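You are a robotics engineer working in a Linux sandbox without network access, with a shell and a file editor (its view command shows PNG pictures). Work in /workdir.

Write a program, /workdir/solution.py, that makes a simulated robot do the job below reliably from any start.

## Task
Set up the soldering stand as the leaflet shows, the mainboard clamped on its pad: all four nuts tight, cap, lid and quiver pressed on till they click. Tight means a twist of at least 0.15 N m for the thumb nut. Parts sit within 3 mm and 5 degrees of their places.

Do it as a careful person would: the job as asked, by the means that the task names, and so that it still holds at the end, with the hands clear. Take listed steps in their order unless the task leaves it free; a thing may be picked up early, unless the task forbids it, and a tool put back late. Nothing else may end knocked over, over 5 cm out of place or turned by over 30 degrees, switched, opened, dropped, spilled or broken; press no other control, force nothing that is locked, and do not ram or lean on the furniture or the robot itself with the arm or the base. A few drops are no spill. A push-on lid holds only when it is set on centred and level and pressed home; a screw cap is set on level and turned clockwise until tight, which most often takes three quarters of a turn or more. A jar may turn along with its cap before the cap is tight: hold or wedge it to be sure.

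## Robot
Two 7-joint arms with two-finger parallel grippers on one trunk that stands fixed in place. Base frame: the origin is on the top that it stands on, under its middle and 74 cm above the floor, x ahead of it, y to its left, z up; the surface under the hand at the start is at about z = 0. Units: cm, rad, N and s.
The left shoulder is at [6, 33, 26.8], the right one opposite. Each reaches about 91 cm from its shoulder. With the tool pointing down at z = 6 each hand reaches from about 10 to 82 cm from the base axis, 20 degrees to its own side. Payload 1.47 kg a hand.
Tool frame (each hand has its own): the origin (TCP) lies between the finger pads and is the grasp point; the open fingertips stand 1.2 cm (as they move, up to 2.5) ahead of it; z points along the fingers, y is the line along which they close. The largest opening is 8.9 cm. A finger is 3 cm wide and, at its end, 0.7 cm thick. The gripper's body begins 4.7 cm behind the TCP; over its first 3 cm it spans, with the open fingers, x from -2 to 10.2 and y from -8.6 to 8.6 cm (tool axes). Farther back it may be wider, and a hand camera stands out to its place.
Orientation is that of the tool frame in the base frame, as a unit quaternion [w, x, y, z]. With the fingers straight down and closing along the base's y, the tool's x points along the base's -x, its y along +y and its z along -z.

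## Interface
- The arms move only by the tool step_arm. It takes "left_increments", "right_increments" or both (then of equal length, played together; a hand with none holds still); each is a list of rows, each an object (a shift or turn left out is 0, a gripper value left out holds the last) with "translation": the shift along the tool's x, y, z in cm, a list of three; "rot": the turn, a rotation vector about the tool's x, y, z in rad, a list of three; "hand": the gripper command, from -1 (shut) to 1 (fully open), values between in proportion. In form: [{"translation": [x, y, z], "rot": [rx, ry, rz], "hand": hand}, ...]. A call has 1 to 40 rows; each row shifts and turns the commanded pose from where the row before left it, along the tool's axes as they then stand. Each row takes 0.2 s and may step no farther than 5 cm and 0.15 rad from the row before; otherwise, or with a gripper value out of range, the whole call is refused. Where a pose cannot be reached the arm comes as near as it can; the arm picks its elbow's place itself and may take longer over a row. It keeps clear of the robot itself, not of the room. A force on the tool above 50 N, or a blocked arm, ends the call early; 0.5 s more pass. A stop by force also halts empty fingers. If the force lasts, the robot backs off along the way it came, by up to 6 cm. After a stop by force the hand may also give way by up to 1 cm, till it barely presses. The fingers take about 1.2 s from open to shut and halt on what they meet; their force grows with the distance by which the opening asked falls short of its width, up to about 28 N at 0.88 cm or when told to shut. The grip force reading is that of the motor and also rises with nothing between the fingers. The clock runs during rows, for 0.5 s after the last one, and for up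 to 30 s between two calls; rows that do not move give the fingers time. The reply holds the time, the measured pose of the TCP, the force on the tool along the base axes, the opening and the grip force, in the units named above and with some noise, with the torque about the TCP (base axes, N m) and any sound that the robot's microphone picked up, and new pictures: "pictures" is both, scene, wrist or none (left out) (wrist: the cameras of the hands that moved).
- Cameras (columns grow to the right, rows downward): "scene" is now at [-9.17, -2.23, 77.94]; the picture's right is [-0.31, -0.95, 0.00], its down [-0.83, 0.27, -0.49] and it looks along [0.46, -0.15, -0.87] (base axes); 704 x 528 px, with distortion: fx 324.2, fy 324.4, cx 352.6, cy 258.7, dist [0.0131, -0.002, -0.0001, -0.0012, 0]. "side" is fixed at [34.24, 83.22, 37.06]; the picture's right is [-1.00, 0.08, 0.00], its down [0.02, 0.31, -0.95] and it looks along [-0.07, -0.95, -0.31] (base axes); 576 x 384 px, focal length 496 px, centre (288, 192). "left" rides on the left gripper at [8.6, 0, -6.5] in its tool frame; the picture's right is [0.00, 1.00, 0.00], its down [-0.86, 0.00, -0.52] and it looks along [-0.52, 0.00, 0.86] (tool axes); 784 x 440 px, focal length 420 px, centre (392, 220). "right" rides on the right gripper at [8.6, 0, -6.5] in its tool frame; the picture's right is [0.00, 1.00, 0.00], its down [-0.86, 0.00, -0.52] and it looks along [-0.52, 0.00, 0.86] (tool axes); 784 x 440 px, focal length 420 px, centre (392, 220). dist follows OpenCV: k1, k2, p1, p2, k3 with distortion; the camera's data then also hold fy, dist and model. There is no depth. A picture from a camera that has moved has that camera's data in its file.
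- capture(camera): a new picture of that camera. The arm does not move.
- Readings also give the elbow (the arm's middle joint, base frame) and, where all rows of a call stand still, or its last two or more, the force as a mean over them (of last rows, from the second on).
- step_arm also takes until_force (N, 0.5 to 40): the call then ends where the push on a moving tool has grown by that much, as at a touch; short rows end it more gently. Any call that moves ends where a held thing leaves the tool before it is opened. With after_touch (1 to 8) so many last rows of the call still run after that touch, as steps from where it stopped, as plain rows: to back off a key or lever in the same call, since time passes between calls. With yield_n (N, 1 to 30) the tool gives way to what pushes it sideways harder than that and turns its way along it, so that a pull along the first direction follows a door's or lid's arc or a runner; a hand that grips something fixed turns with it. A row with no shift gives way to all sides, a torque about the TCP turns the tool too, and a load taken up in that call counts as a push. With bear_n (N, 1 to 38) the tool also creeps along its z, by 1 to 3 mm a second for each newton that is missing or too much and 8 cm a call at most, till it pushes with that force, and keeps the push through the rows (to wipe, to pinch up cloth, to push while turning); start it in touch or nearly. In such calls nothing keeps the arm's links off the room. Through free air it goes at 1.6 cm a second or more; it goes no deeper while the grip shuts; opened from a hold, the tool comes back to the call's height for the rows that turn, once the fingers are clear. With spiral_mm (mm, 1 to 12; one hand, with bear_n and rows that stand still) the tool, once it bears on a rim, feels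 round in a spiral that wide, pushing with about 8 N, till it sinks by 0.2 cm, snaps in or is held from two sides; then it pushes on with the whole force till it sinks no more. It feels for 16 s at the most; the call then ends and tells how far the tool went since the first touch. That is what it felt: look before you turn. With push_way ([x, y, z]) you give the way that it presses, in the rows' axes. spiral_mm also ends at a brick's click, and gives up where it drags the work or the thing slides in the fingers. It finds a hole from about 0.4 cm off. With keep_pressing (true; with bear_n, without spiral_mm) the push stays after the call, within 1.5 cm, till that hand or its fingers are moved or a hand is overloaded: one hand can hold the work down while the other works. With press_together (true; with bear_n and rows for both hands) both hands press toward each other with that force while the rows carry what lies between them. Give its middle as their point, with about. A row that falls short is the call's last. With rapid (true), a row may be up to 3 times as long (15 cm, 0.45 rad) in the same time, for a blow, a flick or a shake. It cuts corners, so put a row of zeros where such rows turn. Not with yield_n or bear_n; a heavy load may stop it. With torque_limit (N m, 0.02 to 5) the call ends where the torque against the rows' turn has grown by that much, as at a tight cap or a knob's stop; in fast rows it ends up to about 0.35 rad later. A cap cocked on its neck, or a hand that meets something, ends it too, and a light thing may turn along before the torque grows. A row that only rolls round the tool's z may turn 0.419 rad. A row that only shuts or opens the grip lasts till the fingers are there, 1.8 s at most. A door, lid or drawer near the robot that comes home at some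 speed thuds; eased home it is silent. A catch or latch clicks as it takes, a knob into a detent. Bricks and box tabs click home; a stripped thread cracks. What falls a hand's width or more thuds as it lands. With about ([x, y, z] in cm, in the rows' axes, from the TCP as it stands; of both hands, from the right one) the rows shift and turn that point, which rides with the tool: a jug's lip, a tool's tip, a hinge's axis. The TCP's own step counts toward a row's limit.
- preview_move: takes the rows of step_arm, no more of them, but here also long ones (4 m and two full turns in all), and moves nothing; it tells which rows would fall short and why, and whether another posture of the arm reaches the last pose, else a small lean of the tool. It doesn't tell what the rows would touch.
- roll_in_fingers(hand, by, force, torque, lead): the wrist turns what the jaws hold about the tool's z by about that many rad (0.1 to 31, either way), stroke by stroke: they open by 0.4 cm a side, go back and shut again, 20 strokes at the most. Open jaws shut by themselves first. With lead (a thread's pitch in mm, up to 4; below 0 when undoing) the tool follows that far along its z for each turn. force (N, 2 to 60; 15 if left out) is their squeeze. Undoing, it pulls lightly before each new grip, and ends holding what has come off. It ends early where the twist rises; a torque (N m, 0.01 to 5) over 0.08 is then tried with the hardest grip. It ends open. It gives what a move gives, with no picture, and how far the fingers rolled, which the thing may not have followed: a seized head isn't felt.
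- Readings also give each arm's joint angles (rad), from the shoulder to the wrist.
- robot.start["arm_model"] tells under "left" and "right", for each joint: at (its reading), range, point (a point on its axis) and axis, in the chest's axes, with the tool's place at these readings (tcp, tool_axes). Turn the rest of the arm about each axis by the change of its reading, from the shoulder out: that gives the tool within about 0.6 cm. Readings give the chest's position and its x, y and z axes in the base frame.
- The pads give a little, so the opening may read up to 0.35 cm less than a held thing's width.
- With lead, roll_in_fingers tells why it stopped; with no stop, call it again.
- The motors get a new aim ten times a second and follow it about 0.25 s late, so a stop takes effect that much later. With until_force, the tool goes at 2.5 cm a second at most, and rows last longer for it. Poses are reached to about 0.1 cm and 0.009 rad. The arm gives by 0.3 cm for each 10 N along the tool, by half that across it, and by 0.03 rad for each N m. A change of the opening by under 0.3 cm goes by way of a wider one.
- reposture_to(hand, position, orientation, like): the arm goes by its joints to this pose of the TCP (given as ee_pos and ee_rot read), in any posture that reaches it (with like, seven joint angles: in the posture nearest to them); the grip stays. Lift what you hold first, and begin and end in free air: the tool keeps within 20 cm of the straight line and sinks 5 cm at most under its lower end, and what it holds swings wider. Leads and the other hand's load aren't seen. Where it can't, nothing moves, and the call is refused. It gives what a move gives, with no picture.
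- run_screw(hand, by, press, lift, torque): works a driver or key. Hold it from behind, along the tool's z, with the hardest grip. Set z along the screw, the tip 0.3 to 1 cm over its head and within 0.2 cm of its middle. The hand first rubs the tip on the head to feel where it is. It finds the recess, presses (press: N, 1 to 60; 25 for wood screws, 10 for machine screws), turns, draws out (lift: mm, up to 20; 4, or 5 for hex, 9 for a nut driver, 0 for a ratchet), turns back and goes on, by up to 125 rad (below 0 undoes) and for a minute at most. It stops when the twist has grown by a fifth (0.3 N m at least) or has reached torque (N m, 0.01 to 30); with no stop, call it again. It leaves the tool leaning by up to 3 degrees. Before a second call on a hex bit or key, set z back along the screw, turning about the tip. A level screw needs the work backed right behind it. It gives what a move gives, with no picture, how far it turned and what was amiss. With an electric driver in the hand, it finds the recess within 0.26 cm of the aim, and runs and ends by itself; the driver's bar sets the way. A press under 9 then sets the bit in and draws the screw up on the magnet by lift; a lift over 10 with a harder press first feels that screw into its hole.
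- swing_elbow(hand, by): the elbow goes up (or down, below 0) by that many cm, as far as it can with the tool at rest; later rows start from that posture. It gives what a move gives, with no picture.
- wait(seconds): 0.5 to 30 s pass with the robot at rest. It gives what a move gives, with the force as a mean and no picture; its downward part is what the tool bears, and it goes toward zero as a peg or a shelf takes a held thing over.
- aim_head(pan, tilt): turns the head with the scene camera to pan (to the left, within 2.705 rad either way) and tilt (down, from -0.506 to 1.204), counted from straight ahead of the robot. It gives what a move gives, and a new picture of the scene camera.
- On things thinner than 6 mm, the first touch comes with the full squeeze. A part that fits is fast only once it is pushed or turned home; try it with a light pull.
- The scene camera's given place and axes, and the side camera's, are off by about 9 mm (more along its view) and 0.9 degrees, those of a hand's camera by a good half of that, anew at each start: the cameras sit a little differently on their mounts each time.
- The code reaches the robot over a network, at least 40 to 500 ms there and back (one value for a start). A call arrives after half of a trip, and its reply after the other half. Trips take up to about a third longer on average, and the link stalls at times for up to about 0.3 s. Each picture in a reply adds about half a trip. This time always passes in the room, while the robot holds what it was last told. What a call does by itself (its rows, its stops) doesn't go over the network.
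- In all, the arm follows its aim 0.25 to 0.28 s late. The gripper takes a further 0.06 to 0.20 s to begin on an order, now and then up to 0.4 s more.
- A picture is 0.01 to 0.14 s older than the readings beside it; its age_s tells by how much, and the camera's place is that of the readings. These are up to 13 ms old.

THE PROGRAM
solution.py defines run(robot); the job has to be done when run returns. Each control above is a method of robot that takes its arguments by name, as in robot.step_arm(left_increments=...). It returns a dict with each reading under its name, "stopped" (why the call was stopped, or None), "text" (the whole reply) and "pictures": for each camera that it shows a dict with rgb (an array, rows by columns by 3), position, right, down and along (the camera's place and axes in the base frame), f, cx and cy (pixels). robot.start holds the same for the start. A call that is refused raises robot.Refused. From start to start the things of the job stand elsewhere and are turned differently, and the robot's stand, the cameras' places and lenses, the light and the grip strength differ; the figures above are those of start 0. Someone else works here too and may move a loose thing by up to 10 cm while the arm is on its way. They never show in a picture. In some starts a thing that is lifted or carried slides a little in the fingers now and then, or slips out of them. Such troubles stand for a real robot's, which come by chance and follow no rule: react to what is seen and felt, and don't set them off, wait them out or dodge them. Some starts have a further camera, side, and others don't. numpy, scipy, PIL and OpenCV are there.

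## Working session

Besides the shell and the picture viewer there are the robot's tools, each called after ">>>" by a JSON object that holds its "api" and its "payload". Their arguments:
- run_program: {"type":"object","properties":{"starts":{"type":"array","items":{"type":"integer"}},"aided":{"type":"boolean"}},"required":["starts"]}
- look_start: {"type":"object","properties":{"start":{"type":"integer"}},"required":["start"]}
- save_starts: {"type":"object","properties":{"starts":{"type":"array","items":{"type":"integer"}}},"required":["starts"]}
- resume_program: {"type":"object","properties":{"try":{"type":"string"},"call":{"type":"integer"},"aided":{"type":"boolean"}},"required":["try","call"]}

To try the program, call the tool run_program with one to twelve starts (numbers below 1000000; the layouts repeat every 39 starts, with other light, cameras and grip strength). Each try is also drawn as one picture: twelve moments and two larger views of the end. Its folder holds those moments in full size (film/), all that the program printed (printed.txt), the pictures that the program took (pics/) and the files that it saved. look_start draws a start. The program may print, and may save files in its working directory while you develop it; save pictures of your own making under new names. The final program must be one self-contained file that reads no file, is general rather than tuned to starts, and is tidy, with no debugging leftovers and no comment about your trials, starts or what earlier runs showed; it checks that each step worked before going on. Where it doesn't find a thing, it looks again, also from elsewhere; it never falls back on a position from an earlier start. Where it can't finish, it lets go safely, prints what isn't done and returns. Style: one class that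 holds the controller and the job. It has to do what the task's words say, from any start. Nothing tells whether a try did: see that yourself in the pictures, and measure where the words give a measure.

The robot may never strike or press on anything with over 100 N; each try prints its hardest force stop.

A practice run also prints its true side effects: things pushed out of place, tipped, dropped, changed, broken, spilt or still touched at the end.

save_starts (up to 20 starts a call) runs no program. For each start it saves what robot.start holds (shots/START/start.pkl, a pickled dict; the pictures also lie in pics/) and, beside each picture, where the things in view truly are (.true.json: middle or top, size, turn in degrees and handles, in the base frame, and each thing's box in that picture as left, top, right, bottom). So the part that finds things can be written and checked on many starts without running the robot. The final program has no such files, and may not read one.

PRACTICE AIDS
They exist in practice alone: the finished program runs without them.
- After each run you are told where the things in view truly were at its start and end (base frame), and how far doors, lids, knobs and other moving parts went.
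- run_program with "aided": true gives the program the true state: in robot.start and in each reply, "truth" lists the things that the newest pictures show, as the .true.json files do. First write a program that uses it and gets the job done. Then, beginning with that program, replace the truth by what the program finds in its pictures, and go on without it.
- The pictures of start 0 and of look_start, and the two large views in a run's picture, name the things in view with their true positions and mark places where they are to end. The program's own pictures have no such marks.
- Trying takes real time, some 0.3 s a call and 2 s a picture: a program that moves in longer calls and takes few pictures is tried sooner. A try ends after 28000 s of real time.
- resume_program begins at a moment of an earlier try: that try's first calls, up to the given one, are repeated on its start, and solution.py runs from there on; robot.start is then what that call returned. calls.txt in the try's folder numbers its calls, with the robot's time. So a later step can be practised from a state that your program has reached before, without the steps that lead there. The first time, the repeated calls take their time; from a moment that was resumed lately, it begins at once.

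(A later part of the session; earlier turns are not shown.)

```bash
cd /workdir && cat src/20_motion.py
```

```text
class SolderingStand:
    """The controller of both arms and the job they do."""

    def __init__(self, robot):
        self.robot = robot
        self.now = robot.start
        self.chains = {arm: self.read_chain(arm) for arm in ARMS}
        for arm in ARMS:
            self.chains[arm].parked = self.balls(arm, np.r_[REST, 0])
        self.room = self.mat = self.base = None
        self.trays = self.racks = NOTHING
        self.offset = {arm: np.zeros(3) for arm in ARMS}
        self.mount = {arm: np.eye(4) for arm in ARMS}
        self.calibrated = set()
        self.tint = {}
        self.things = []
        self.load = {arm: np.zeros((0, 3)) for arm in ARMS}
        self.held = None
        self.aim = {}
        self.level, self.skyline = 0.0, 8.5
        self.shunned = []
        self.sounds = []

    # ------------------------------------------------------------ kinematics

    def read_chain(self, arm):
        """Joint axes, tool pose and covering balls of the upright arm."""
        model = self.robot.start["arm_model"][arm]
        moved = frame(self.robot.start["chest position"])
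        points, axes = [], []
        for point, axis, angle in zip(model["point"], model["axis"], model["at"]):
            axis = unit(np.array(axis, float))
            points.append(carry(moved, point))
            axes.append(moved[:3, :3] @ axis)
            moved = moved @ frame(point, -angle * axis) @ frame(-np.array(point))
        tool = frame(model["tcp"], Rotation.from_matrix(np.transpose(model["tool_axes"])).as_rotvec())
        tool = moved @ tool
        balls = {link: np.array(rows, float) + [*points[0], 0] for link, rows in LINK_BALLS.items()}
        balls[7] = np.c_[carry(tool, HAND_BALLS[:, :3]), HAND_BALLS[:, 3]]
        return SimpleNamespace(points=np.array(points), axes=np.array(axes), tool=tool,
                               balls=balls, limits=np.array(model["range"]))

    def links(self, arm, joints):
        """How each link has moved from the upright arm."""
        chain = self.chains[arm]
        moved = [np.eye(4)]
        for point, axis, angle in zip(chain.points, chain.axes, joints):
            step = frame(turn=angle * axis)
            step[:3, 3] = point - step[:3, :3] @ point
            moved.append(moved[-1] @ step)
        return np.array(moved)

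    def tool_at(self, arm, joints):
        return self.links(arm, joints)[7] @ self.chains[arm].tool

    def balls(self, arm, joints):
        moved = self.links(arm, joints)
        return np.vstack([np.c_[carry(moved[link], rows[:, :3]), rows[:, 3]]
                          for link, rows in self.chains[arm].balls.items()])

    def seed(self, arm, pose, swivel, twist):
        """Rough elbow-up joints for a pose."""
        chain = self.chains[arm]
        wrist = carry(pose, (0, 0, -24.7)) - chain.points[0]
        stretch = np.clip(np.hypot(*wrist[:2]) / 60, 0.2, 1.1)
        joints = np.array([np.arctan2(wrist[1], wrist[0]) * chain.axes[0, 2] - swivel, 1.7 * stretch - 1.1,
                           swivel, 3.3 - 1.9 * stretch, twist, -0.7 if twist else 0.9, 0])
        joints[6] = (yaw_of(inverse(self.tool_at(arm, joints)) @ pose)
                     * np.sign(chain.axes[6] @ chain.tool[:3, 2]))
        return joints

    def solve(self, arm, pose, seed, held):
        """Joints near the seed, one of them held as it is, that give a tool pose; or None."""
        chain = self.chains[arm]
        joints = np.array(seed, float)
        free = np.arange(7) != held
        for _ in range(20):
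            moved = self.links(arm, joints)
            tool = moved[7] @ chain.tool
            error = np.r_[pose[:3, 3] - tool[:3, 3], 30 * turn_of(pose @ inverse(tool))]
            if np.abs(error).max() < 0.01:
                joints[::2] = wrap(joints[::2])
                inside = (joints > chain.limits[:, 0] + 0.05) & (joints < chain.limits[:, 1] - 0.05)
                return joints if inside.all() else None
            axes = np.einsum("nij,nj->ni", moved[:7, :3, :3], chain.axes)
            points = np.einsum("nij,nj->ni", moved[:7, :3, :3], chain.points) + moved[:7, :3, 3]
            rates = np.c_[np.cross(axes, tool[:3, 3] - points), 30 * axes][free].T
            step = np.linalg.solve(rates.T @ rates + 0.5 * np.eye(6), rates.T @ error)
            joints[free] += step / max(1.0, np.abs(step).max() / 0.5)
        return None

    # -------------------------------------------------------------- clearance

    def room_gap(self, points):
        """Distance of points from the walls and the easels."""
        x, y, z = np.moveaxis(points, -1, 0)
        gap = np.minimum(self.room.back - x, y - self.room.right)
        for front, low, high in self.room.easels:
            ahead = (front + EASEL_SLOPE * z - x) / np.hypot(1, EASEL_SLOPE)
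            outside = np.stack([ahead, np.maximum(low - y, y - high), z - EASEL_HEIGHT])
            gap = np.minimum(gap, np.linalg.norm(np.maximum(outside, 0), axis=0)
                             + np.minimum(outside.max(0), 0))
        return gap

    @staticmethod
    def column_gap(points, margins=0.0):
        off, along = points[..., None, :] - COLUMNS[:, :3], COLUMNS[:, 3:6] - COLUMNS[:, :3]
        share = np.clip((off * along).sum(-1) / (along ** 2).sum(1), 0, 1)
        return (np.linalg.norm(off - share[..., None] * along, axis=-1) - COLUMNS[:, 6] - margins).min(-1)

    def clearance(self, arm, joints, parked=False):
        """Least distance of the arm from the room, the columns and the other arm, as it is or parked."""
        balls = self.balls(arm, joints)
        points, radii = balls[:, :3], balls[:, 3]
        other = self.other(arm)
        theirs = self.chains[other].parked if parked else self.balls(other, self.joints(other))
        gaps = [np.linalg.norm(points[:, None] - theirs[:, :3], axis=2) - theirs[:, 3] - radii[:, None],
                self.column_gap(points[2:], SELF_MARGINS[arm]) - radii[2:], points[:, 2] - radii + 1.0]
        if self.room:
            gaps.append(self.room_gap(points) - radii)
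        return min(gap.min() for gap in gaps)

    def posture(self, arm, poses):
        """Joints for each of some poses near each other, in the clearest posture; and its clearance."""
        best, gap = None, 0.0
        spans = [np.linalg.norm(carry(pose, (0, 0, -24.7)) - self.chains[arm].points[0]) for pose in poses]
        for held, swivel, twist in SWIVELS * int(max(spans) < 75) + FLIPS * int(min(spans) < 24):
            way = [self.seed(arm, poses[0], swivel, twist)]
            for pose in poses:
                way.append(self.solve(arm, pose, way[-1], held))
                if way[-1] is None or (len(way) > 2 and np.abs(way[-1] - way[-2]).max() > 2.2):
                    break
            else:
                least = min(self.clearance(arm, joints, parked=True) for joints in way[1:])
                if least > gap + (0 if best is None else 0.7):
                    best, gap = way[1:], least
                if gap > 1.5:
                    break
        return best, gap

    def headroom(self, arm, pose):
        """How far the tool and its load are above the height at which they pass over everything."""
        return pose[2, 3] + (self.load[arm] @ pose[2, :3]).min(initial=-3.0) - self.skyline - 2.5

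    def way_is_free(self, arm, start, end, floor, need):
        """Whether the joints may go straight from start to end, with no less headroom than floor."""
        shares = np.linspace(0, 1, 4 + int(10 * np.abs(end - start).max()))[1:]
        for share in np.r_[shares[::3], shares[1::3], shares[2::3]]:
            joints = start + share * (end - start)
            tool = self.tool_at(arm, joints)
            lowest = min(self.headroom(arm, tool), self.balls(arm, joints)[:, 2].min() - self.skyline - 5.5)
            if lowest < floor or self.clearance(arm, joints) < need:
                return False
            load = carry(tool, self.load[arm])
            if len(load) and min(self.room_gap(load).min(), self.column_gap(load).min()) < need:
                return False
        return True

    def route(self, arm, start, end):
        """Postures to pass on a free way from start to end, or None."""
        floor = min(-2.0, *(self.headroom(arm, self.tool_at(arm, q)) - 1.0 for q in (start, end)))
        need = min(1.0, *(self.clearance(arm, q) - 0.3 for q in (start, end)))
        if self.way_is_free(arm, start, end, floor, need):
            return [end]
        limits = self.chains[arm].limits + [0.08, -0.08]
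        dice = np.random.default_rng(0)
        trees = [[[start]], [[end]]]
        for attempt in range(600):
            grown, facing = trees[attempt % 2], trees[1 - attempt % 2]
            aim = start + dice.random() * (end - start)
            aim = np.clip(aim + dice.normal(size=7) * (0.15 + attempt / 500), *limits.T)
            branch = min(grown, key=lambda way: np.abs(way[-1] - aim).sum())
            if not self.way_is_free(arm, branch[-1], aim, floor, need):
                continue
            grown.append(branch + [aim])
            for twig in (facing[0], min(facing, key=lambda way: np.abs(way[-1] - aim).sum())):
                if self.way_is_free(arm, aim, twig[-1], floor, need):
                    way = grown[-1] + twig[::-1]
                    return self.shortened(arm, way[::-1] if attempt % 2 else way, floor, need)
        return None

    def shortened(self, arm, way, floor, need):
        kept, at = [], 0
        while at < len(way) - 1:
            at = next(k for k in range(len(way) - 1, at, -1)
                      if k == at + 1 or self.way_is_free(arm, way[at], way[k], floor, need))
            kept.append(way[at])
        return kept

    # ----------------------------------------------------------------- moving

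    @staticmethod
    def other(arm):
        return ARMS[1 - ARMS.index(arm)]

    def joints(self, arm):
        return np.array(self.now[arm + "_joint angles"], float)

    def width(self, arm):
        return self.now[arm + "_width"]

    def pose(self, arm):
        """The tool's pose, in the frame in which its camera is placed."""
        w, x, y, z = self.now[arm + "_ee_rot"]
        return frame(self.now[arm + "_ee_pos"] + self.offset[arm],
                     Rotation.from_quat([x, y, z, w]).as_rotvec())

    def order(self, control, **arguments):
        """Call one of the robot's controls; a refusal counts as a stop."""
        try:
            self.now = getattr(self.robot, control)(**arguments)
        except self.robot.Refused as refusal:
            self.now = dict(self.now, stopped=f"refused: {refusal}", pictures={}, heard=None)
        self.sounds += [self.now["heard"]] if self.now.get("heard") else []
        if self.now["stopped"] or "bear_n" in arguments or "torque" in arguments:
            self.aim = {}
        return self.now

    def rows(self, start, end, stride=3.0):
        """Rows that lead the tool straight from one pose to another."""
        change = inverse(start) @ end
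        turn = turn_of(change)
        count = int(max(np.linalg.norm(change[:3, 3]) / stride, np.linalg.norm(turn) / 0.12)) + 1
        return [{"translation": (change[:3, 3] @ frame(turn=turn * i / count)[:3, :3] / count).tolist(),
                 "rot": (turn / count).tolist()} for i in range(count)]

    def play(self, arm, rows, **options):
        for first in range(0, len(rows), 40):
            self.order("step_arm", **{arm + "_increments": rows[first:first + 40]}, **options)
            if self.now["stopped"]:
                break
        return self.now

    def move(self, arm, pose, stride=3.0, **options):
        """A short straight move, counted from the pose that the arm was last told where that is known."""
        start = self.aim.get(arm, self.pose(arm))
        self.aim[arm] = pose
        self.play(arm, self.rows(start, pose, stride), **options)
        if np.linalg.norm((self.pose(arm) - pose)[:3, 3]) > 0.6:
            self.aim = {}
        return self.now

    def overhead(self, arm, pose, more=0.0):
        """Where the tool passes over everything: straight above a pose, or slanting off a column near it."""
        lift = max(0.0, more - self.headroom(arm, pose))
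        offs = pose[:2, 3] - COLUMNS[:, :2]
        off = offs[np.linalg.norm(offs, axis=1).argmin()]
        way = lift * UP + np.r_[unit(off) * np.clip(21 - np.linalg.norm(off), 0, lift), 0]
        if way[:2].any() and self.hand_gap([shifted(pose, share * way) for share in (0.2, 0.4, 0.6)], OPEN * 0.7,
                                           self.obstacles(near=pose[:3, 3])).min() < 1.5:
            way = lift * UP
        return shifted(pose, way)

    def rise(self, arm, more=0.0):
        if self.headroom(arm, self.pose(arm)) < more - 1.0:
            self.move(arm, self.overhead(arm, self.pose(arm), more))

    def swing(self, arm, joints):
        """Go straight by the joints to a posture, in legs that are nearly straight for the tool."""
        start = self.joints(arm)
        ends = [self.tool_at(arm, q)[:3, 3] for q in (start, (start + joints) / 2, joints)]
        if np.linalg.norm(ends[1] - (ends[0] + ends[2]) / 2) > 12 or ends[1][2] < min(ends[0][2], ends[2][2]) - 3:
            return self.swing(arm, (start + joints) / 2) and self.swing(arm, joints)
        pose = self.tool_at(arm, joints)
        x, y, z, w = Rotation.from_matrix(pose[:3, :3]).as_quat().tolist()
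        self.order("reposture_to", hand=arm, position=pose[:3, 3].tolist(),
                   orientation=[w, x, y, z], like=joints.tolist())
        if self.now["stopped"]:
            return False
        self.aim[arm] = shifted(pose, self.offset[arm])
        return np.abs(self.joints(arm) - joints).max() < 0.5

    def assume(self, arm, joints):
        """Go by a free way to a posture, anew from wherever a leg ends otherwise than planned."""
        for _ in range(2):
            way = self.route(arm, self.joints(arm), joints)
            if way and all(self.swing(arm, leg) for leg in way):
                return True
            if way is None or self.now["stopped"]:
                break
        return False

    def travel(self, arm, *poses, pictures="none"):
        """Bring the tool to the first pose, in a posture that suits all; tells whether it got there."""
        self.park(self.other(arm))
        high = self.overhead(arm, poses[0])
        postures, _ = self.posture(arm, [high, *poses])
        if postures is None:
            return False
        self.rise(arm)
        if not self.assume(arm, postures[0]):
            self.shunned.append((arm, poses[-1]))
            return False
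        if high[2, 3] > poses[0][2, 3] + 0.05:
            self.move(arm, poses[0], pictures=pictures)
        return not self.now["stopped"] and np.linalg.norm(self.pose(arm)[:3, 3] - poses[0][:3, 3]) < 1.0

    def parked(self, arm):
        return np.abs(self.joints(arm)[:6] - REST).max() < 0.15

    def park(self, arm):
        """Raise the arm over its own base, where it is in nobody's way."""
        if self.parked(arm):
            return True
        rest = np.r_[REST, np.clip(self.joints(arm)[6], -2.9, 2.9)]
        self.rise(arm)
        if self.assume(arm, rest):
            return True
        self.rise(arm, 20.0)
        return self.assume(arm, rest) or self.swing(arm, rest)

    def grip(self, arm, width, **options):
        """Bring the fingers to an opening, or shut them on what is between them."""
        return self.play(arm, [{"hand": float(np.clip(2 * width / OPEN - 1, -1, 1))}], **options)

    # ---------------------------------------------------------------- the room

    def measure_room(self):
        """Find the two walls and the easels from where the green mat ends."""
        self.mat = np.zeros(FLOOR.shape[:2], bool)
        for pan in (0.45, -0.45):
            self.mat |= self.mat_in(self.order("aim_head", pan=pan, tilt=1.0)["pictures"]["scene"])
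        self.room = self.room_from(self.mat)

    @staticmethod
    def mat_in(picture):
        """Which points of the floor grid the head camera shows as mat."""
        axes = np.array([picture["right"], picture["down"], picture["along"]])
        local = (FLOOR.reshape(-1, 3) - picture["position"]) @ axes.T
        lens = np.array([[picture["f"], 0, picture["cx"]],
                         [0, picture.get("fy", picture["f"]), picture["cy"]], [0, 0, 1.0]])
        local[:, 2] = np.maximum(local[:, 2], 0.3 * np.linalg.norm(local, axis=1))
        pixels = cv2.projectPoints(local, np.zeros(3), np.zeros(3), lens,
                                   np.array(picture.get("dist", np.zeros(5)), float))[0]
        pixels = pixels.reshape(*FLOOR.shape[:2], 2).astype(np.float32)
        image = cv2.remap(cv2.GaussianBlur(picture["rgb"].astype(np.float32), (0, 0), 0.9),
                          pixels[..., 0], pixels[..., 1], cv2.INTER_LINEAR)
        logs = np.log(image + 2)
        tint = logs[..., [0, 2]] - logs[..., 1:2]
        near = (FLOOR[..., 0] < 50) & (np.abs(FLOOR[..., 1]) < 50) & (image[..., 1] > 10)
        green = near & (tint.sum(-1) < np.percentile(tint[near].sum(-1), 40))
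        mat = np.linalg.norm(tint - np.median(tint[green], axis=0), axis=-1) < 0.11
        mat &= np.abs(logs[..., 1] - np.median(logs[green, 1])) < 0.55
        return ndimage.binary_opening(mat, np.ones((4, 4)))

    @staticmethod
    def room_from(mat):
        xs, ys = FLOOR[:, 0, 0], FLOOR[0, :, 1]
        labels, _ = ndimage.label(mat)
        sizes = np.bincount(labels.ravel())
        mat = mat & (sizes[labels] > 400)
        back = xs[np.flatnonzero(mat.sum(1) > 20).max()]
        right = ys[np.flatnonzero(mat.sum(0) > 30).min()]
        row = np.searchsorted(xs, back - 14)
        covered, _ = ndimage.label(~mat[row - 2:row + 3].any(0) & (ys > right))
        easels = []
        for (span,) in ndimage.find_objects(covered):
            if span.stop - span.start < 40:
                continue
            fronts = [xs[np.flatnonzero(column).max()] for column in mat[:row, span].T if column.any()]
            if not fronts:
                continue
            front = np.percentile(fronts, 60)
            edge = np.searchsorted(xs, front + 2.0)
            sides = np.flatnonzero(~mat[edge:edge + 3, span].any(0)) + span.start
            easels.append((front, ys[sides.min()], ys[sides.max()]))
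        return SimpleNamespace(back=back, right=right, easels=easels)
```

```bash
cd /workdir && cat src/30_vision.py
```

```text
    # ---------------------------------------------------------------- pictures

    def view_of(self, arm, picture, width):
        """A hand camera's picture, made ready for fitting."""
        seen = frame(picture["position"], Rotation.from_matrix(
            np.transpose([picture["right"], picture["down"], picture["along"]])).as_rotvec())
        image = cv2.GaussianBlur(picture["rgb"].astype(np.float32), (0, 0), 0.7)
        tool = seen @ inverse(CAMERA_MOUNT)
        return SimpleNamespace(arm=arm, seen=seen, tool=tool, image=image,
                               colours=self.colours_of(arm, image, picture["f"] / seen[2, 3]),
                               focal=picture["f"], centre=np.array([picture["cx"], picture["cy"]]),
                               fingers=placed(fingers(width, 0.1 if arm in self.calibrated else 0.7), tool))

    def colours_of(self, arm, image, scale):
        """Red, blue, light and glint of each pixel; scale is in pixels to the cm."""
        logs = np.log(cv2.GaussianBlur(image, (0, 0), 0.6) + 1)
        tints, light = logs[..., [0, 2]] - logs[..., 1:2], logs[..., 1].copy()
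        coarse, lit = tints[4::8, 4::8], light[4::8, 4::8]
        tint = self.tint.get(arm, np.float32((-0.19, -0.19)))
        for near in (0.12, 0.07, 0.06):
            mat = (np.linalg.norm(coarse - tint, axis=-1) < near) & (lit > 3.5)
            tint = np.median(coarse[mat], axis=0) if mat.sum() > 400 else tint
        self.tint.setdefault(arm, tint)
        usual = np.median(lit[mat]) if mat.sum() > 200 else np.median(lit) - 0.3
        spread = [cv2.GaussianBlur(np.float32(layer), (0, 0), scale / 2) for layer in (mat * (lit - usual), mat)]
        level = cv2.resize(spread[0] / (spread[1] + 0.03), light.shape[::-1]) + usual
        glint = cv2.morphologyEx(light, cv2.MORPH_TOPHAT, np.ones((int(5 * scale),) * 2))
        return np.float32(np.dstack([tints - tint, light - level, glint]))

    def look(self, arm):
        """The picture that came with the arm's last move, or else a new one."""
        if arm not in (self.now.get("pictures") or {}):
            self.play(arm, [{}], pictures="wrist")
        view = self.view_of(arm, self.now["pictures"][arm], self.width(arm))
        self.offset[arm] = view.tool[:3, 3] - self.now[arm + "_ee_pos"]
        return view

    def camera(self, view):
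        return view.seen @ self.mount[view.arm]

    def pixels(self, view, points):
        local = carry(inverse(self.camera(view)), points)
        return view.focal * local[..., :2] / np.maximum(local[..., 2:], 0.5) + view.centre

    def rays(self, view, pixels):
        """The camera's place, and the ways from it through some pixels."""
        camera = self.camera(view)
        local = np.c_[(pixels - view.centre) / view.focal, np.ones(len(pixels))]
        return camera[:3, 3], unit(local @ camera[:3, :3].T)

    @staticmethod
    def inside(view, pixels, border=3):
        return (np.abs(pixels - view.centre) < view.centre - border).all(-1)

    def visible(self, view, points, solids=NOTHING):
        eye = self.camera(view)[:3, 3]
        hits = ray_hits(joined([solids, view.fingers]), eye, points - eye, 0.012).min(0)
        return (hits > 1) & self.inside(view, self.pixels(view, points))

    @staticmethod
    def sample(image, pixels):
        pixels = pixels.astype(np.float32)
        return cv2.remap(image, pixels[..., 0], pixels[..., 1], cv2.INTER_LINEAR, borderMode=cv2.BORDER_REPLICATE)

    @staticmethod
    def likenesses(colours, paint):
        """How well colours match each shade of a paint, from 0 to 1."""
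        red, blue, light, glint = np.moveaxis(colours, -1, 0)
        values = dict(red=red, blue=blue, cool=blue - red, light=light, glint=glint)
        within = [np.min([np.minimum(values[name] - low, high - values[name]) / SOFTNESS[name]
                          for name, (low, high) in ranges.items()], axis=0) for ranges in PAINTS[paint]]
        return np.clip(np.array(within) + 0.5, 0, 1)

    def likeness(self, colours, paint):
        return self.likenesses(colours, paint).max(0)

    # ------------------------------------------------------------ model fitting

    def outline(self, kind, pose, view, hidden):
        """The model's edge points that show: in its own frame, as pixels, and their ways in the picture."""
        eye = self.camera(view)[:3, 3]
        local = np.concatenate([kind.rims, flanks(kind.solids, carry(inverse(pose), eye), kind.spacing)])
        edges, own = carry_edges(pose, local), placed(kind.solids, pose)
        if hidden is None:
            shows = ray_hits(own, eye, edges[:, 0] - eye, 0.012).min(0) > 1
        else:
            shows = self.visible(view, edges[:, 0], joined([own, hidden]))
        at, ahead, aside = np.moveaxis(self.pixels(view, edges[shows, :1] + edges[shows] * [[0], [0.01], [0.01]]), 1, 0)
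        return local[shows, 0], at, unit(ahead - at), aside - at

    def match(self, kind, pose, view, hidden, reach):
        """For the model's visible edge points, the picture's edge within reach (cm) of each."""
        points, at, along, darker = self.outline(kind, pose, view, hidden)
        if len(points) == 0:
            return None
        eye, normal = self.camera(view)[:3, 3], along[:, ::-1] * [-1, 1]
        darker = np.sign((darker * normal).sum(1))
        scale = view.focal / np.median(np.linalg.norm(carry(pose, points) - eye, axis=1))
        span = max(2.0, max(reach, 0.07) * scale)
        steps = np.arange(-int(2 * span) - 3, int(2 * span) + 4) / 2
        line = at[:, None] + steps[:, None] * normal[:, None]
        profile = sum(self.sample(view.image, line + aside * along[:, None]) for aside in (-1.5, 0, 1.5)) / 3
        change, steps = profile[:, 2:] - profile[:, :-2], steps[1:-1]
        slope = np.linalg.norm(change, axis=2) * (change.sum(2) * darker[:, None] <= 0)
        peaks = (slope[:, 1:-1] >= slope[:, 2:]) & (slope[:, 1:-1] > slope[:, :-2])
        worth = peaks * slope[:, 1:-1] ** 0.7 * np.exp(-(steps[1:-1] / span) ** 2)
        best, rows = worth.argmax(1) + 1, np.arange(len(at))
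        before, top, after = (slope[rows, best + k] for k in (-1, 0, 1))
        miss = steps[best] + np.clip(0.25 * (before - after) / np.minimum(before + after - 2 * top, -1e-3), -0.5, 0.5)
        return SimpleNamespace(view=view, points=points, found=at + miss[:, None] * normal, normal=normal,
                               miss=miss, weight=np.clip((top - 1.5) / 9, 0, 1) * (worth.max(1) > 0), span=span,
                               slack=max(1.2, 0.05 * scale))

    def adjust(self, kind, pose, matches, prior=None, calibrate=False):
        """The pose, and if asked the camera's mount, that best explain the matched edges.

        A prior is a pose to stay near, and the weights of the shifts and turns from it
        along the axes of some frame.
        """
        matches = [match for match in matches if match]
        centre, axes, weights = prior or (pose, np.eye(4), np.ones(6))
        for _ in range(4 if matches else 0):
            middle = carry(pose, kind.middle)
            normal, right = np.diag([3, 3, 3, 9, 9, 9] * 2).astype(float), np.zeros(12)
            for match in matches:
                camera, points = self.camera(match.view), carry(pose, match.points)
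                local = carry(inverse(camera), points)
                miss = ((self.pixels(match.view, points) - match.found) * match.normal).sum(1)
                slant = (match.normal * local[:, :2]).sum(1) / local[:, 2]
                rate = np.c_[match.normal, -slant] * match.view.focal / local[:, 2:]
                world = rate @ camera[:3, :3].T
                rates = np.c_[world, np.cross(points - middle, world), -rate, -np.cross(local, rate)]
                trust = match.weight ** 2 / (1 + (miss / max(0.5, match.span / 4)) ** 2)
                normal += rates.T @ (rates * trust[:, None])
                right -= rates.T @ (miss * trust)
            both = np.kron(np.eye(2), axes[:3, :3])
            stiffness = both @ np.diag(weights) @ both.T
            normal[:6, :6] += stiffness
            right[:6] += stiffness @ np.r_[carry(centre, kind.middle) - middle, turn_of(centre @ inverse(pose))]
            count = 12 if calibrate else 6
            step = np.linalg.solve(normal[:count, :count], right[:count])
            pose = frame(middle + step[:3], step[3:6]) @ shifted(pose, -middle)
            if calibrate:
                arm = matches[0].view.arm
                self.mount[arm] = self.mount[arm] @ frame(step[6:9], step[9:])
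        return pose

    def fit(self, kind, pose, views, hidden=NOTHING, reaches=(0.4, 0.2, 0.1), prior=None):
        """Refine a pose on the edges; also gives the share of the model's edges that were met."""
        for reach in reaches:
            moved = self.adjust(kind, pose, [self.match(kind, pose, view, hidden, reach) for view in views], prior)
            pose = moved if kind.fold else moved @ frame(turn=-UP * yaw_of(inverse(pose) @ moved))
        matches = [self.match(kind, pose, view, hidden, 0.0) for view in views]
        met = [match.weight ** 0.5 / (1 + (match.miss / match.slack) ** 4) for match in matches if match]
        return pose, sum(one.sum() for one in met) / (sum(len(one) for one in met) + 8)

    def refit(self, kind, view, hidden, prior, nudges):
        """The best fit on one picture, begun from the prior's pose with each of some nudges along its axes."""
        expected, axes, _ = prior
        middle, best = carry(expected, kind.middle), (expected, -1.0)
        for *shift, turn in [(0, 0, 0, 0), *nudges]:
            start = frame(middle + axes[:3, :3] @ shift, axes[:3, 2] * turn) @ shifted(expected, -middle)
            pose, met = self.fit(kind, start, [view], hidden, (0.25, 0.15, 0.1, 0.07), prior)
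            best = (pose, met) if met > best[1] + 0.03 else best
            if best[1] > 0.68:
                break
        return best

    def window(self, kind, view, spot, hidden):
        """The picture round a spot, in cells: their rays, colours and the ways of their edges."""
        eye, centre = self.camera(view)[:3, 3], self.pixels(view, spot)
        cell = max(0.8, (kind.size + 0.2) * view.focal / np.linalg.norm(spot - eye) / (CELLS - 4))
        steps = np.arange(-CELLS - SLIDE, CELLS + SLIDE + 1) * cell
        grid = np.stack(np.meshgrid(steps, steps), -1) + centre
        rays = self.rays(view, grid.reshape(-1, 2))[1]
        clear = ray_hits(joined([hidden, view.fingers]), eye, rays).min(0).reshape(grid.shape[:2])
        clear[~self.inside(view, grid, 0)] = 0.0
        free = clear > np.linalg.norm(spot - eye) - 0.5
        image = self.sample(cv2.GaussianBlur(view.image, (0, 0), 0.4 * cell), grid)
        down, across = np.gradient(image, axis=(0, 1))
        ways = np.dstack([(across ** 2 - down ** 2).sum(2), 2 * (across * down).sum(2)])
        ways *= free[..., None] / (np.linalg.norm(ways, axis=2, keepdims=True) + 30 * min(cell, 3))
        colours = self.sample(view.colours, grid)
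        like = np.dstack([self.likeness(colours, paint) for paint in kind.paints])
        layers = np.dstack([cv2.GaussianBlur(ways, (0, 0), 0.7), like * free[..., None]])
        return SimpleNamespace(view=view, eye=eye, centre=centre, cell=cell, clear=clear, like=like,
                               rays=rays.reshape(*clear.shape, 3), layers=np.float32(layers))

    @staticmethod
    def render(kind, pose, eye, rays):
        """For a grid of rays: where the model is met, which paints show, and the ring round them."""
        hits = ray_hits(placed(kind.solids, pose), eye, rays.reshape(-1, 3)).reshape(-1, *rays.shape[:2])
        depth, paint = hits.min(0), kind.solids["paint"][hits.argmin(0)]
        painted = np.dstack([np.isfinite(depth) & (paint == one) for one in kind.paints])
        ring = (cv2.dilate(np.uint8(painted.any(2)), np.ones((7, 7))) > 0) & np.isinf(depth)
        return depth, painted, ring

    def overlap(self, kind, pose, windows):
        """How well the model's paint and that of the pictures cover each other."""
        common, either = 0.0, 8.0
        for window in windows:
            depth, painted, ring = self.render(kind, pose, window.eye, window.rays)
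            painted &= (depth < window.clear + 0.3)[..., None]
            common += window.like[painted].sum()
            either += painted.sum() + window.like[ring & np.isinf(window.clear), 0].sum()
        return common / either

    def slide(self, kind, pose, window):
        """How well the model agrees with a window at each small shift across it."""
        _, painted, ring = self.render(kind, pose, window.eye, window.rays[SLIDE:-SLIDE, SLIDE:-SLIDE])
        pattern = np.zeros((*ring.shape, 2 + len(kind.paints)), np.float32)
        pattern[..., 2:] = 0.7 * painted / (painted.sum() + 5)
        pattern[..., 2] -= 0.5 * ring / (ring.sum() + 5)
        _, at, along, _ = self.outline(kind, pose, window.view, None)
        u, v = np.clip(np.round((at - window.centre) / window.cell).astype(int) + CELLS, 0, 2 * CELLS).T
        ways = np.c_[along[:, 1] ** 2 - along[:, 0] ** 2, -2 * along[:, 0] * along[:, 1]]
        np.add.at(pattern[..., :2], (v, u), ways / (len(ways) + 5))
        return cv2.matchTemplate(window.layers, pattern, cv2.TM_CCORR)

    def guesses(self, kind, windows, spot, count):
        """The most likely ways for a thing to rest near a spot."""
        side = np.arange(-SLIDE + 2, SLIDE - 1) * (kind.size + 0.2) / (CELLS - 4)
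        levels = np.unique([0, 0.25, 0.5, 0.75, 1.0, kind.lies] if kind.lies else [0.0])
        shifts = np.stack(np.meshgrid(side, side, levels - kind.lies), -1).reshape(-1, 3)
        cells = [(self.pixels(one.view, spot + shifts) - one.centre) / one.cell + SLIDE for one in windows]
        unlikely = 0.04 * np.abs(shifts[:, 2])
        ranked = []
        for rest in kind.rests:
            pose = shifted(rest, (*(spot - carry(rest, kind.middle))[:2], kind.lies))
            agreement = np.mean([self.sample(self.slide(kind, pose, window), at[None])[0]
                                 for window, at in zip(windows, cells)], axis=0) - unlikely
            ranked.append((agreement.max() - 0.05 * min(tilt_of(pose), 1.5), shifted(pose, shifts[agreement.argmax()])))
        kept = []
        for _, pose in sorted(ranked, key=lambda entry: -entry[0]):
            if len(kept) < count and all(np.linalg.norm(turn_of(pose @ inverse(other))) > 0.3 for other in kept):
                kept.append(pose)
        return kept

    def judge(self, kind, guess, windows, hidden):
        """Fit a guess to the windows' pictures; gives the pose and a score from 0 to 1."""
        prior = guess, np.eye(4), np.array([0, 0, 20, 30 * kind.size ** 2, 30 * kind.size ** 2, 0])
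        pose, met = self.fit(kind, guess, [window.view for window in windows], hidden,
                             (max(0.3, kind.size / 12), 0.3, 0.15, 0.1), prior)
        hull = carry(pose, kind.hull)
        lowest = hull[:, 2].min() - self.level
        afloat = max(0.0, -0.3 - lowest, min(lowest - max(kind.lies, 1.0), distance_to(hidden, hull[::3]).min()) - 0.4)
        sunk = (distance_to(hidden, carry(pose, kind.cores)) < -0.05).mean(1).max() * (kind not in TRAYS)
        doubt = 0.2 * afloat + 0.6 * sunk + 0.03 * min(tilt_of(pose), 1.5)
        return pose, (met + self.overlap(kind, pose, windows)) / 2 - doubt

    def windows(self, kind, views, spot, hidden):
        """Windows on a spot in the few views that show it best."""
        around = spot + 0.5 * kind.size * np.array([(0, 0, 0), (1, 0, 0), (-1, 0, 0), (0, 1, 0), (0, -1, 0)])
        shares = [self.visible(view, around, NOTHING).mean() for view in views]
        views = [views[k] for k in np.argsort(shares)[::-1] if shares[k] >= max(0.3, max(shares) - 0.3)]
        views = [view for view in views if view.arm == views[0].arm or len(self.calibrated) == 2]
        return [self.window(kind, view, spot, hidden) for view in views[:3]]

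    def identify(self, kind, views, spot, hidden, tries=3, known=()):
        """The pose in which a thing of this kind fits best near a spot, and its score."""
        windows = self.windows(kind, views, spot, hidden)
        if not windows:
            return frame(spot), 0.0
        guesses = [*known, *self.guesses(kind, windows, spot, tries)]
        return max((self.judge(kind, guess, windows, hidden) for guess in guesses), key=lambda result: result[1])

    def masks(self, view, paint):
        """The pixels of each shade of a paint, and those of all its shades together."""
        masks = list(np.uint8(self.likenesses(view.colours, paint) > 0.5))
        return masks + [np.max(masks, axis=0)] * (len(masks) > 1)

    def spots(self, kind, views, hidden):
        """Places where the views show a patch of about the kind's colour and size."""
        level = kind.lies + carry(kind.rests[0], kind.middle)[2]
        found = []
        for view, mask in [(view, mask) for view in views for mask in self.masks(view, kind.paints[0])]:
            for one in joined([view.fingers, hidden]):
                outline = self.pixels(view, rims(one[None], 9.0, every=True)[:, 0])
                cv2.fillConvexPoly(mask, cv2.convexHull(np.int32(outline)), 0)
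            scale = view.focal / np.linalg.norm(self.camera(view)[2, 3] - level)
            mask = cv2.morphologyEx(mask, cv2.MORPH_CLOSE, np.ones((3, 3)))
            mask = cv2.morphologyEx(mask, cv2.MORPH_OPEN, np.ones((max(2, int(scale * min(0.4, kind.area / 40))),) * 2))
            for contour in cv2.findContours(mask, cv2.RETR_EXTERNAL, cv2.CHAIN_APPROX_SIMPLE)[0]:
                if cv2.contourArea(contour) < 8:
                    continue
                eye, rays = self.rays(view, cv2.convexHull(contour)[:, 0])
                if rays[:, 2].max() > -0.2:
                    continue
                patch = cv2.moments(np.float32(eye + rays * (level - eye[2]) / rays[:, 2:])[:, :2].copy())
                ratio = patch["m00"] / kind.area
                if 0.2 < ratio < 5.0:
                    spot = np.array([patch["m10"] / patch["m00"], patch["m01"] / patch["m00"], level])
                    if self.on_bench(spot, eye):
                        found.append((abs(np.log(ratio)), spot))
        kept = []
        for _, spot in sorted(found, key=lambda entry: entry[0]):
            if all(np.linalg.norm(spot - other) > max(1.2, 0.4 * np.sqrt(kind.area)) for other in kept):
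                kept.append(spot)
        return kept

    def on_bench(self, spot, eye):
        """Whether a spot seen from the eye is at this workplace, and no part of the room or the robot."""
        sight = spot + np.linspace(0, 1, 25)[:, None] * (eye - spot)
        return (self.room_gap(sight).min() > 1.0 and self.column_gap(sight).min() > 0.8
                and spot[0] > -2 and spot[1] < self.room.right + BENCH_WIDTH)

    def find(self, kind, views, hidden, count):
        """The best few things of a kind in the views."""
        results = [self.identify(kind, views, spot, hidden) for spot in self.spots(kind, views, hidden)[:count + 10]]
        things = []
        for pose, score in sorted(results, key=lambda result: -result[1]):
            self.note("   ", kind.name, pose[:3, 3].round(1), round(np.degrees(tilt_of(pose))), round(score, 2))
            thing = SimpleNamespace(kind=kind, pose=pose, score=score, seat=None, seen=False, misses=0, fast=False, rolled=0.0)
            apart = all(np.linalg.norm(self.middle(thing) - self.middle(other)) > (13 if kind in TRAYS else 1.1)
                        for other in things)
            if score > LIKELY and apart and self.room_gap(carry(pose, kind.hull)).min() > -1.5:
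                things.append(thing)
        return things[:count]

    @staticmethod
    def middle(thing):
        return carry(thing.pose, thing.kind.middle)

    @staticmethod
    def solids_of(things):
        return joined(placed(thing.kind.solids, thing.pose) for thing in things)
```

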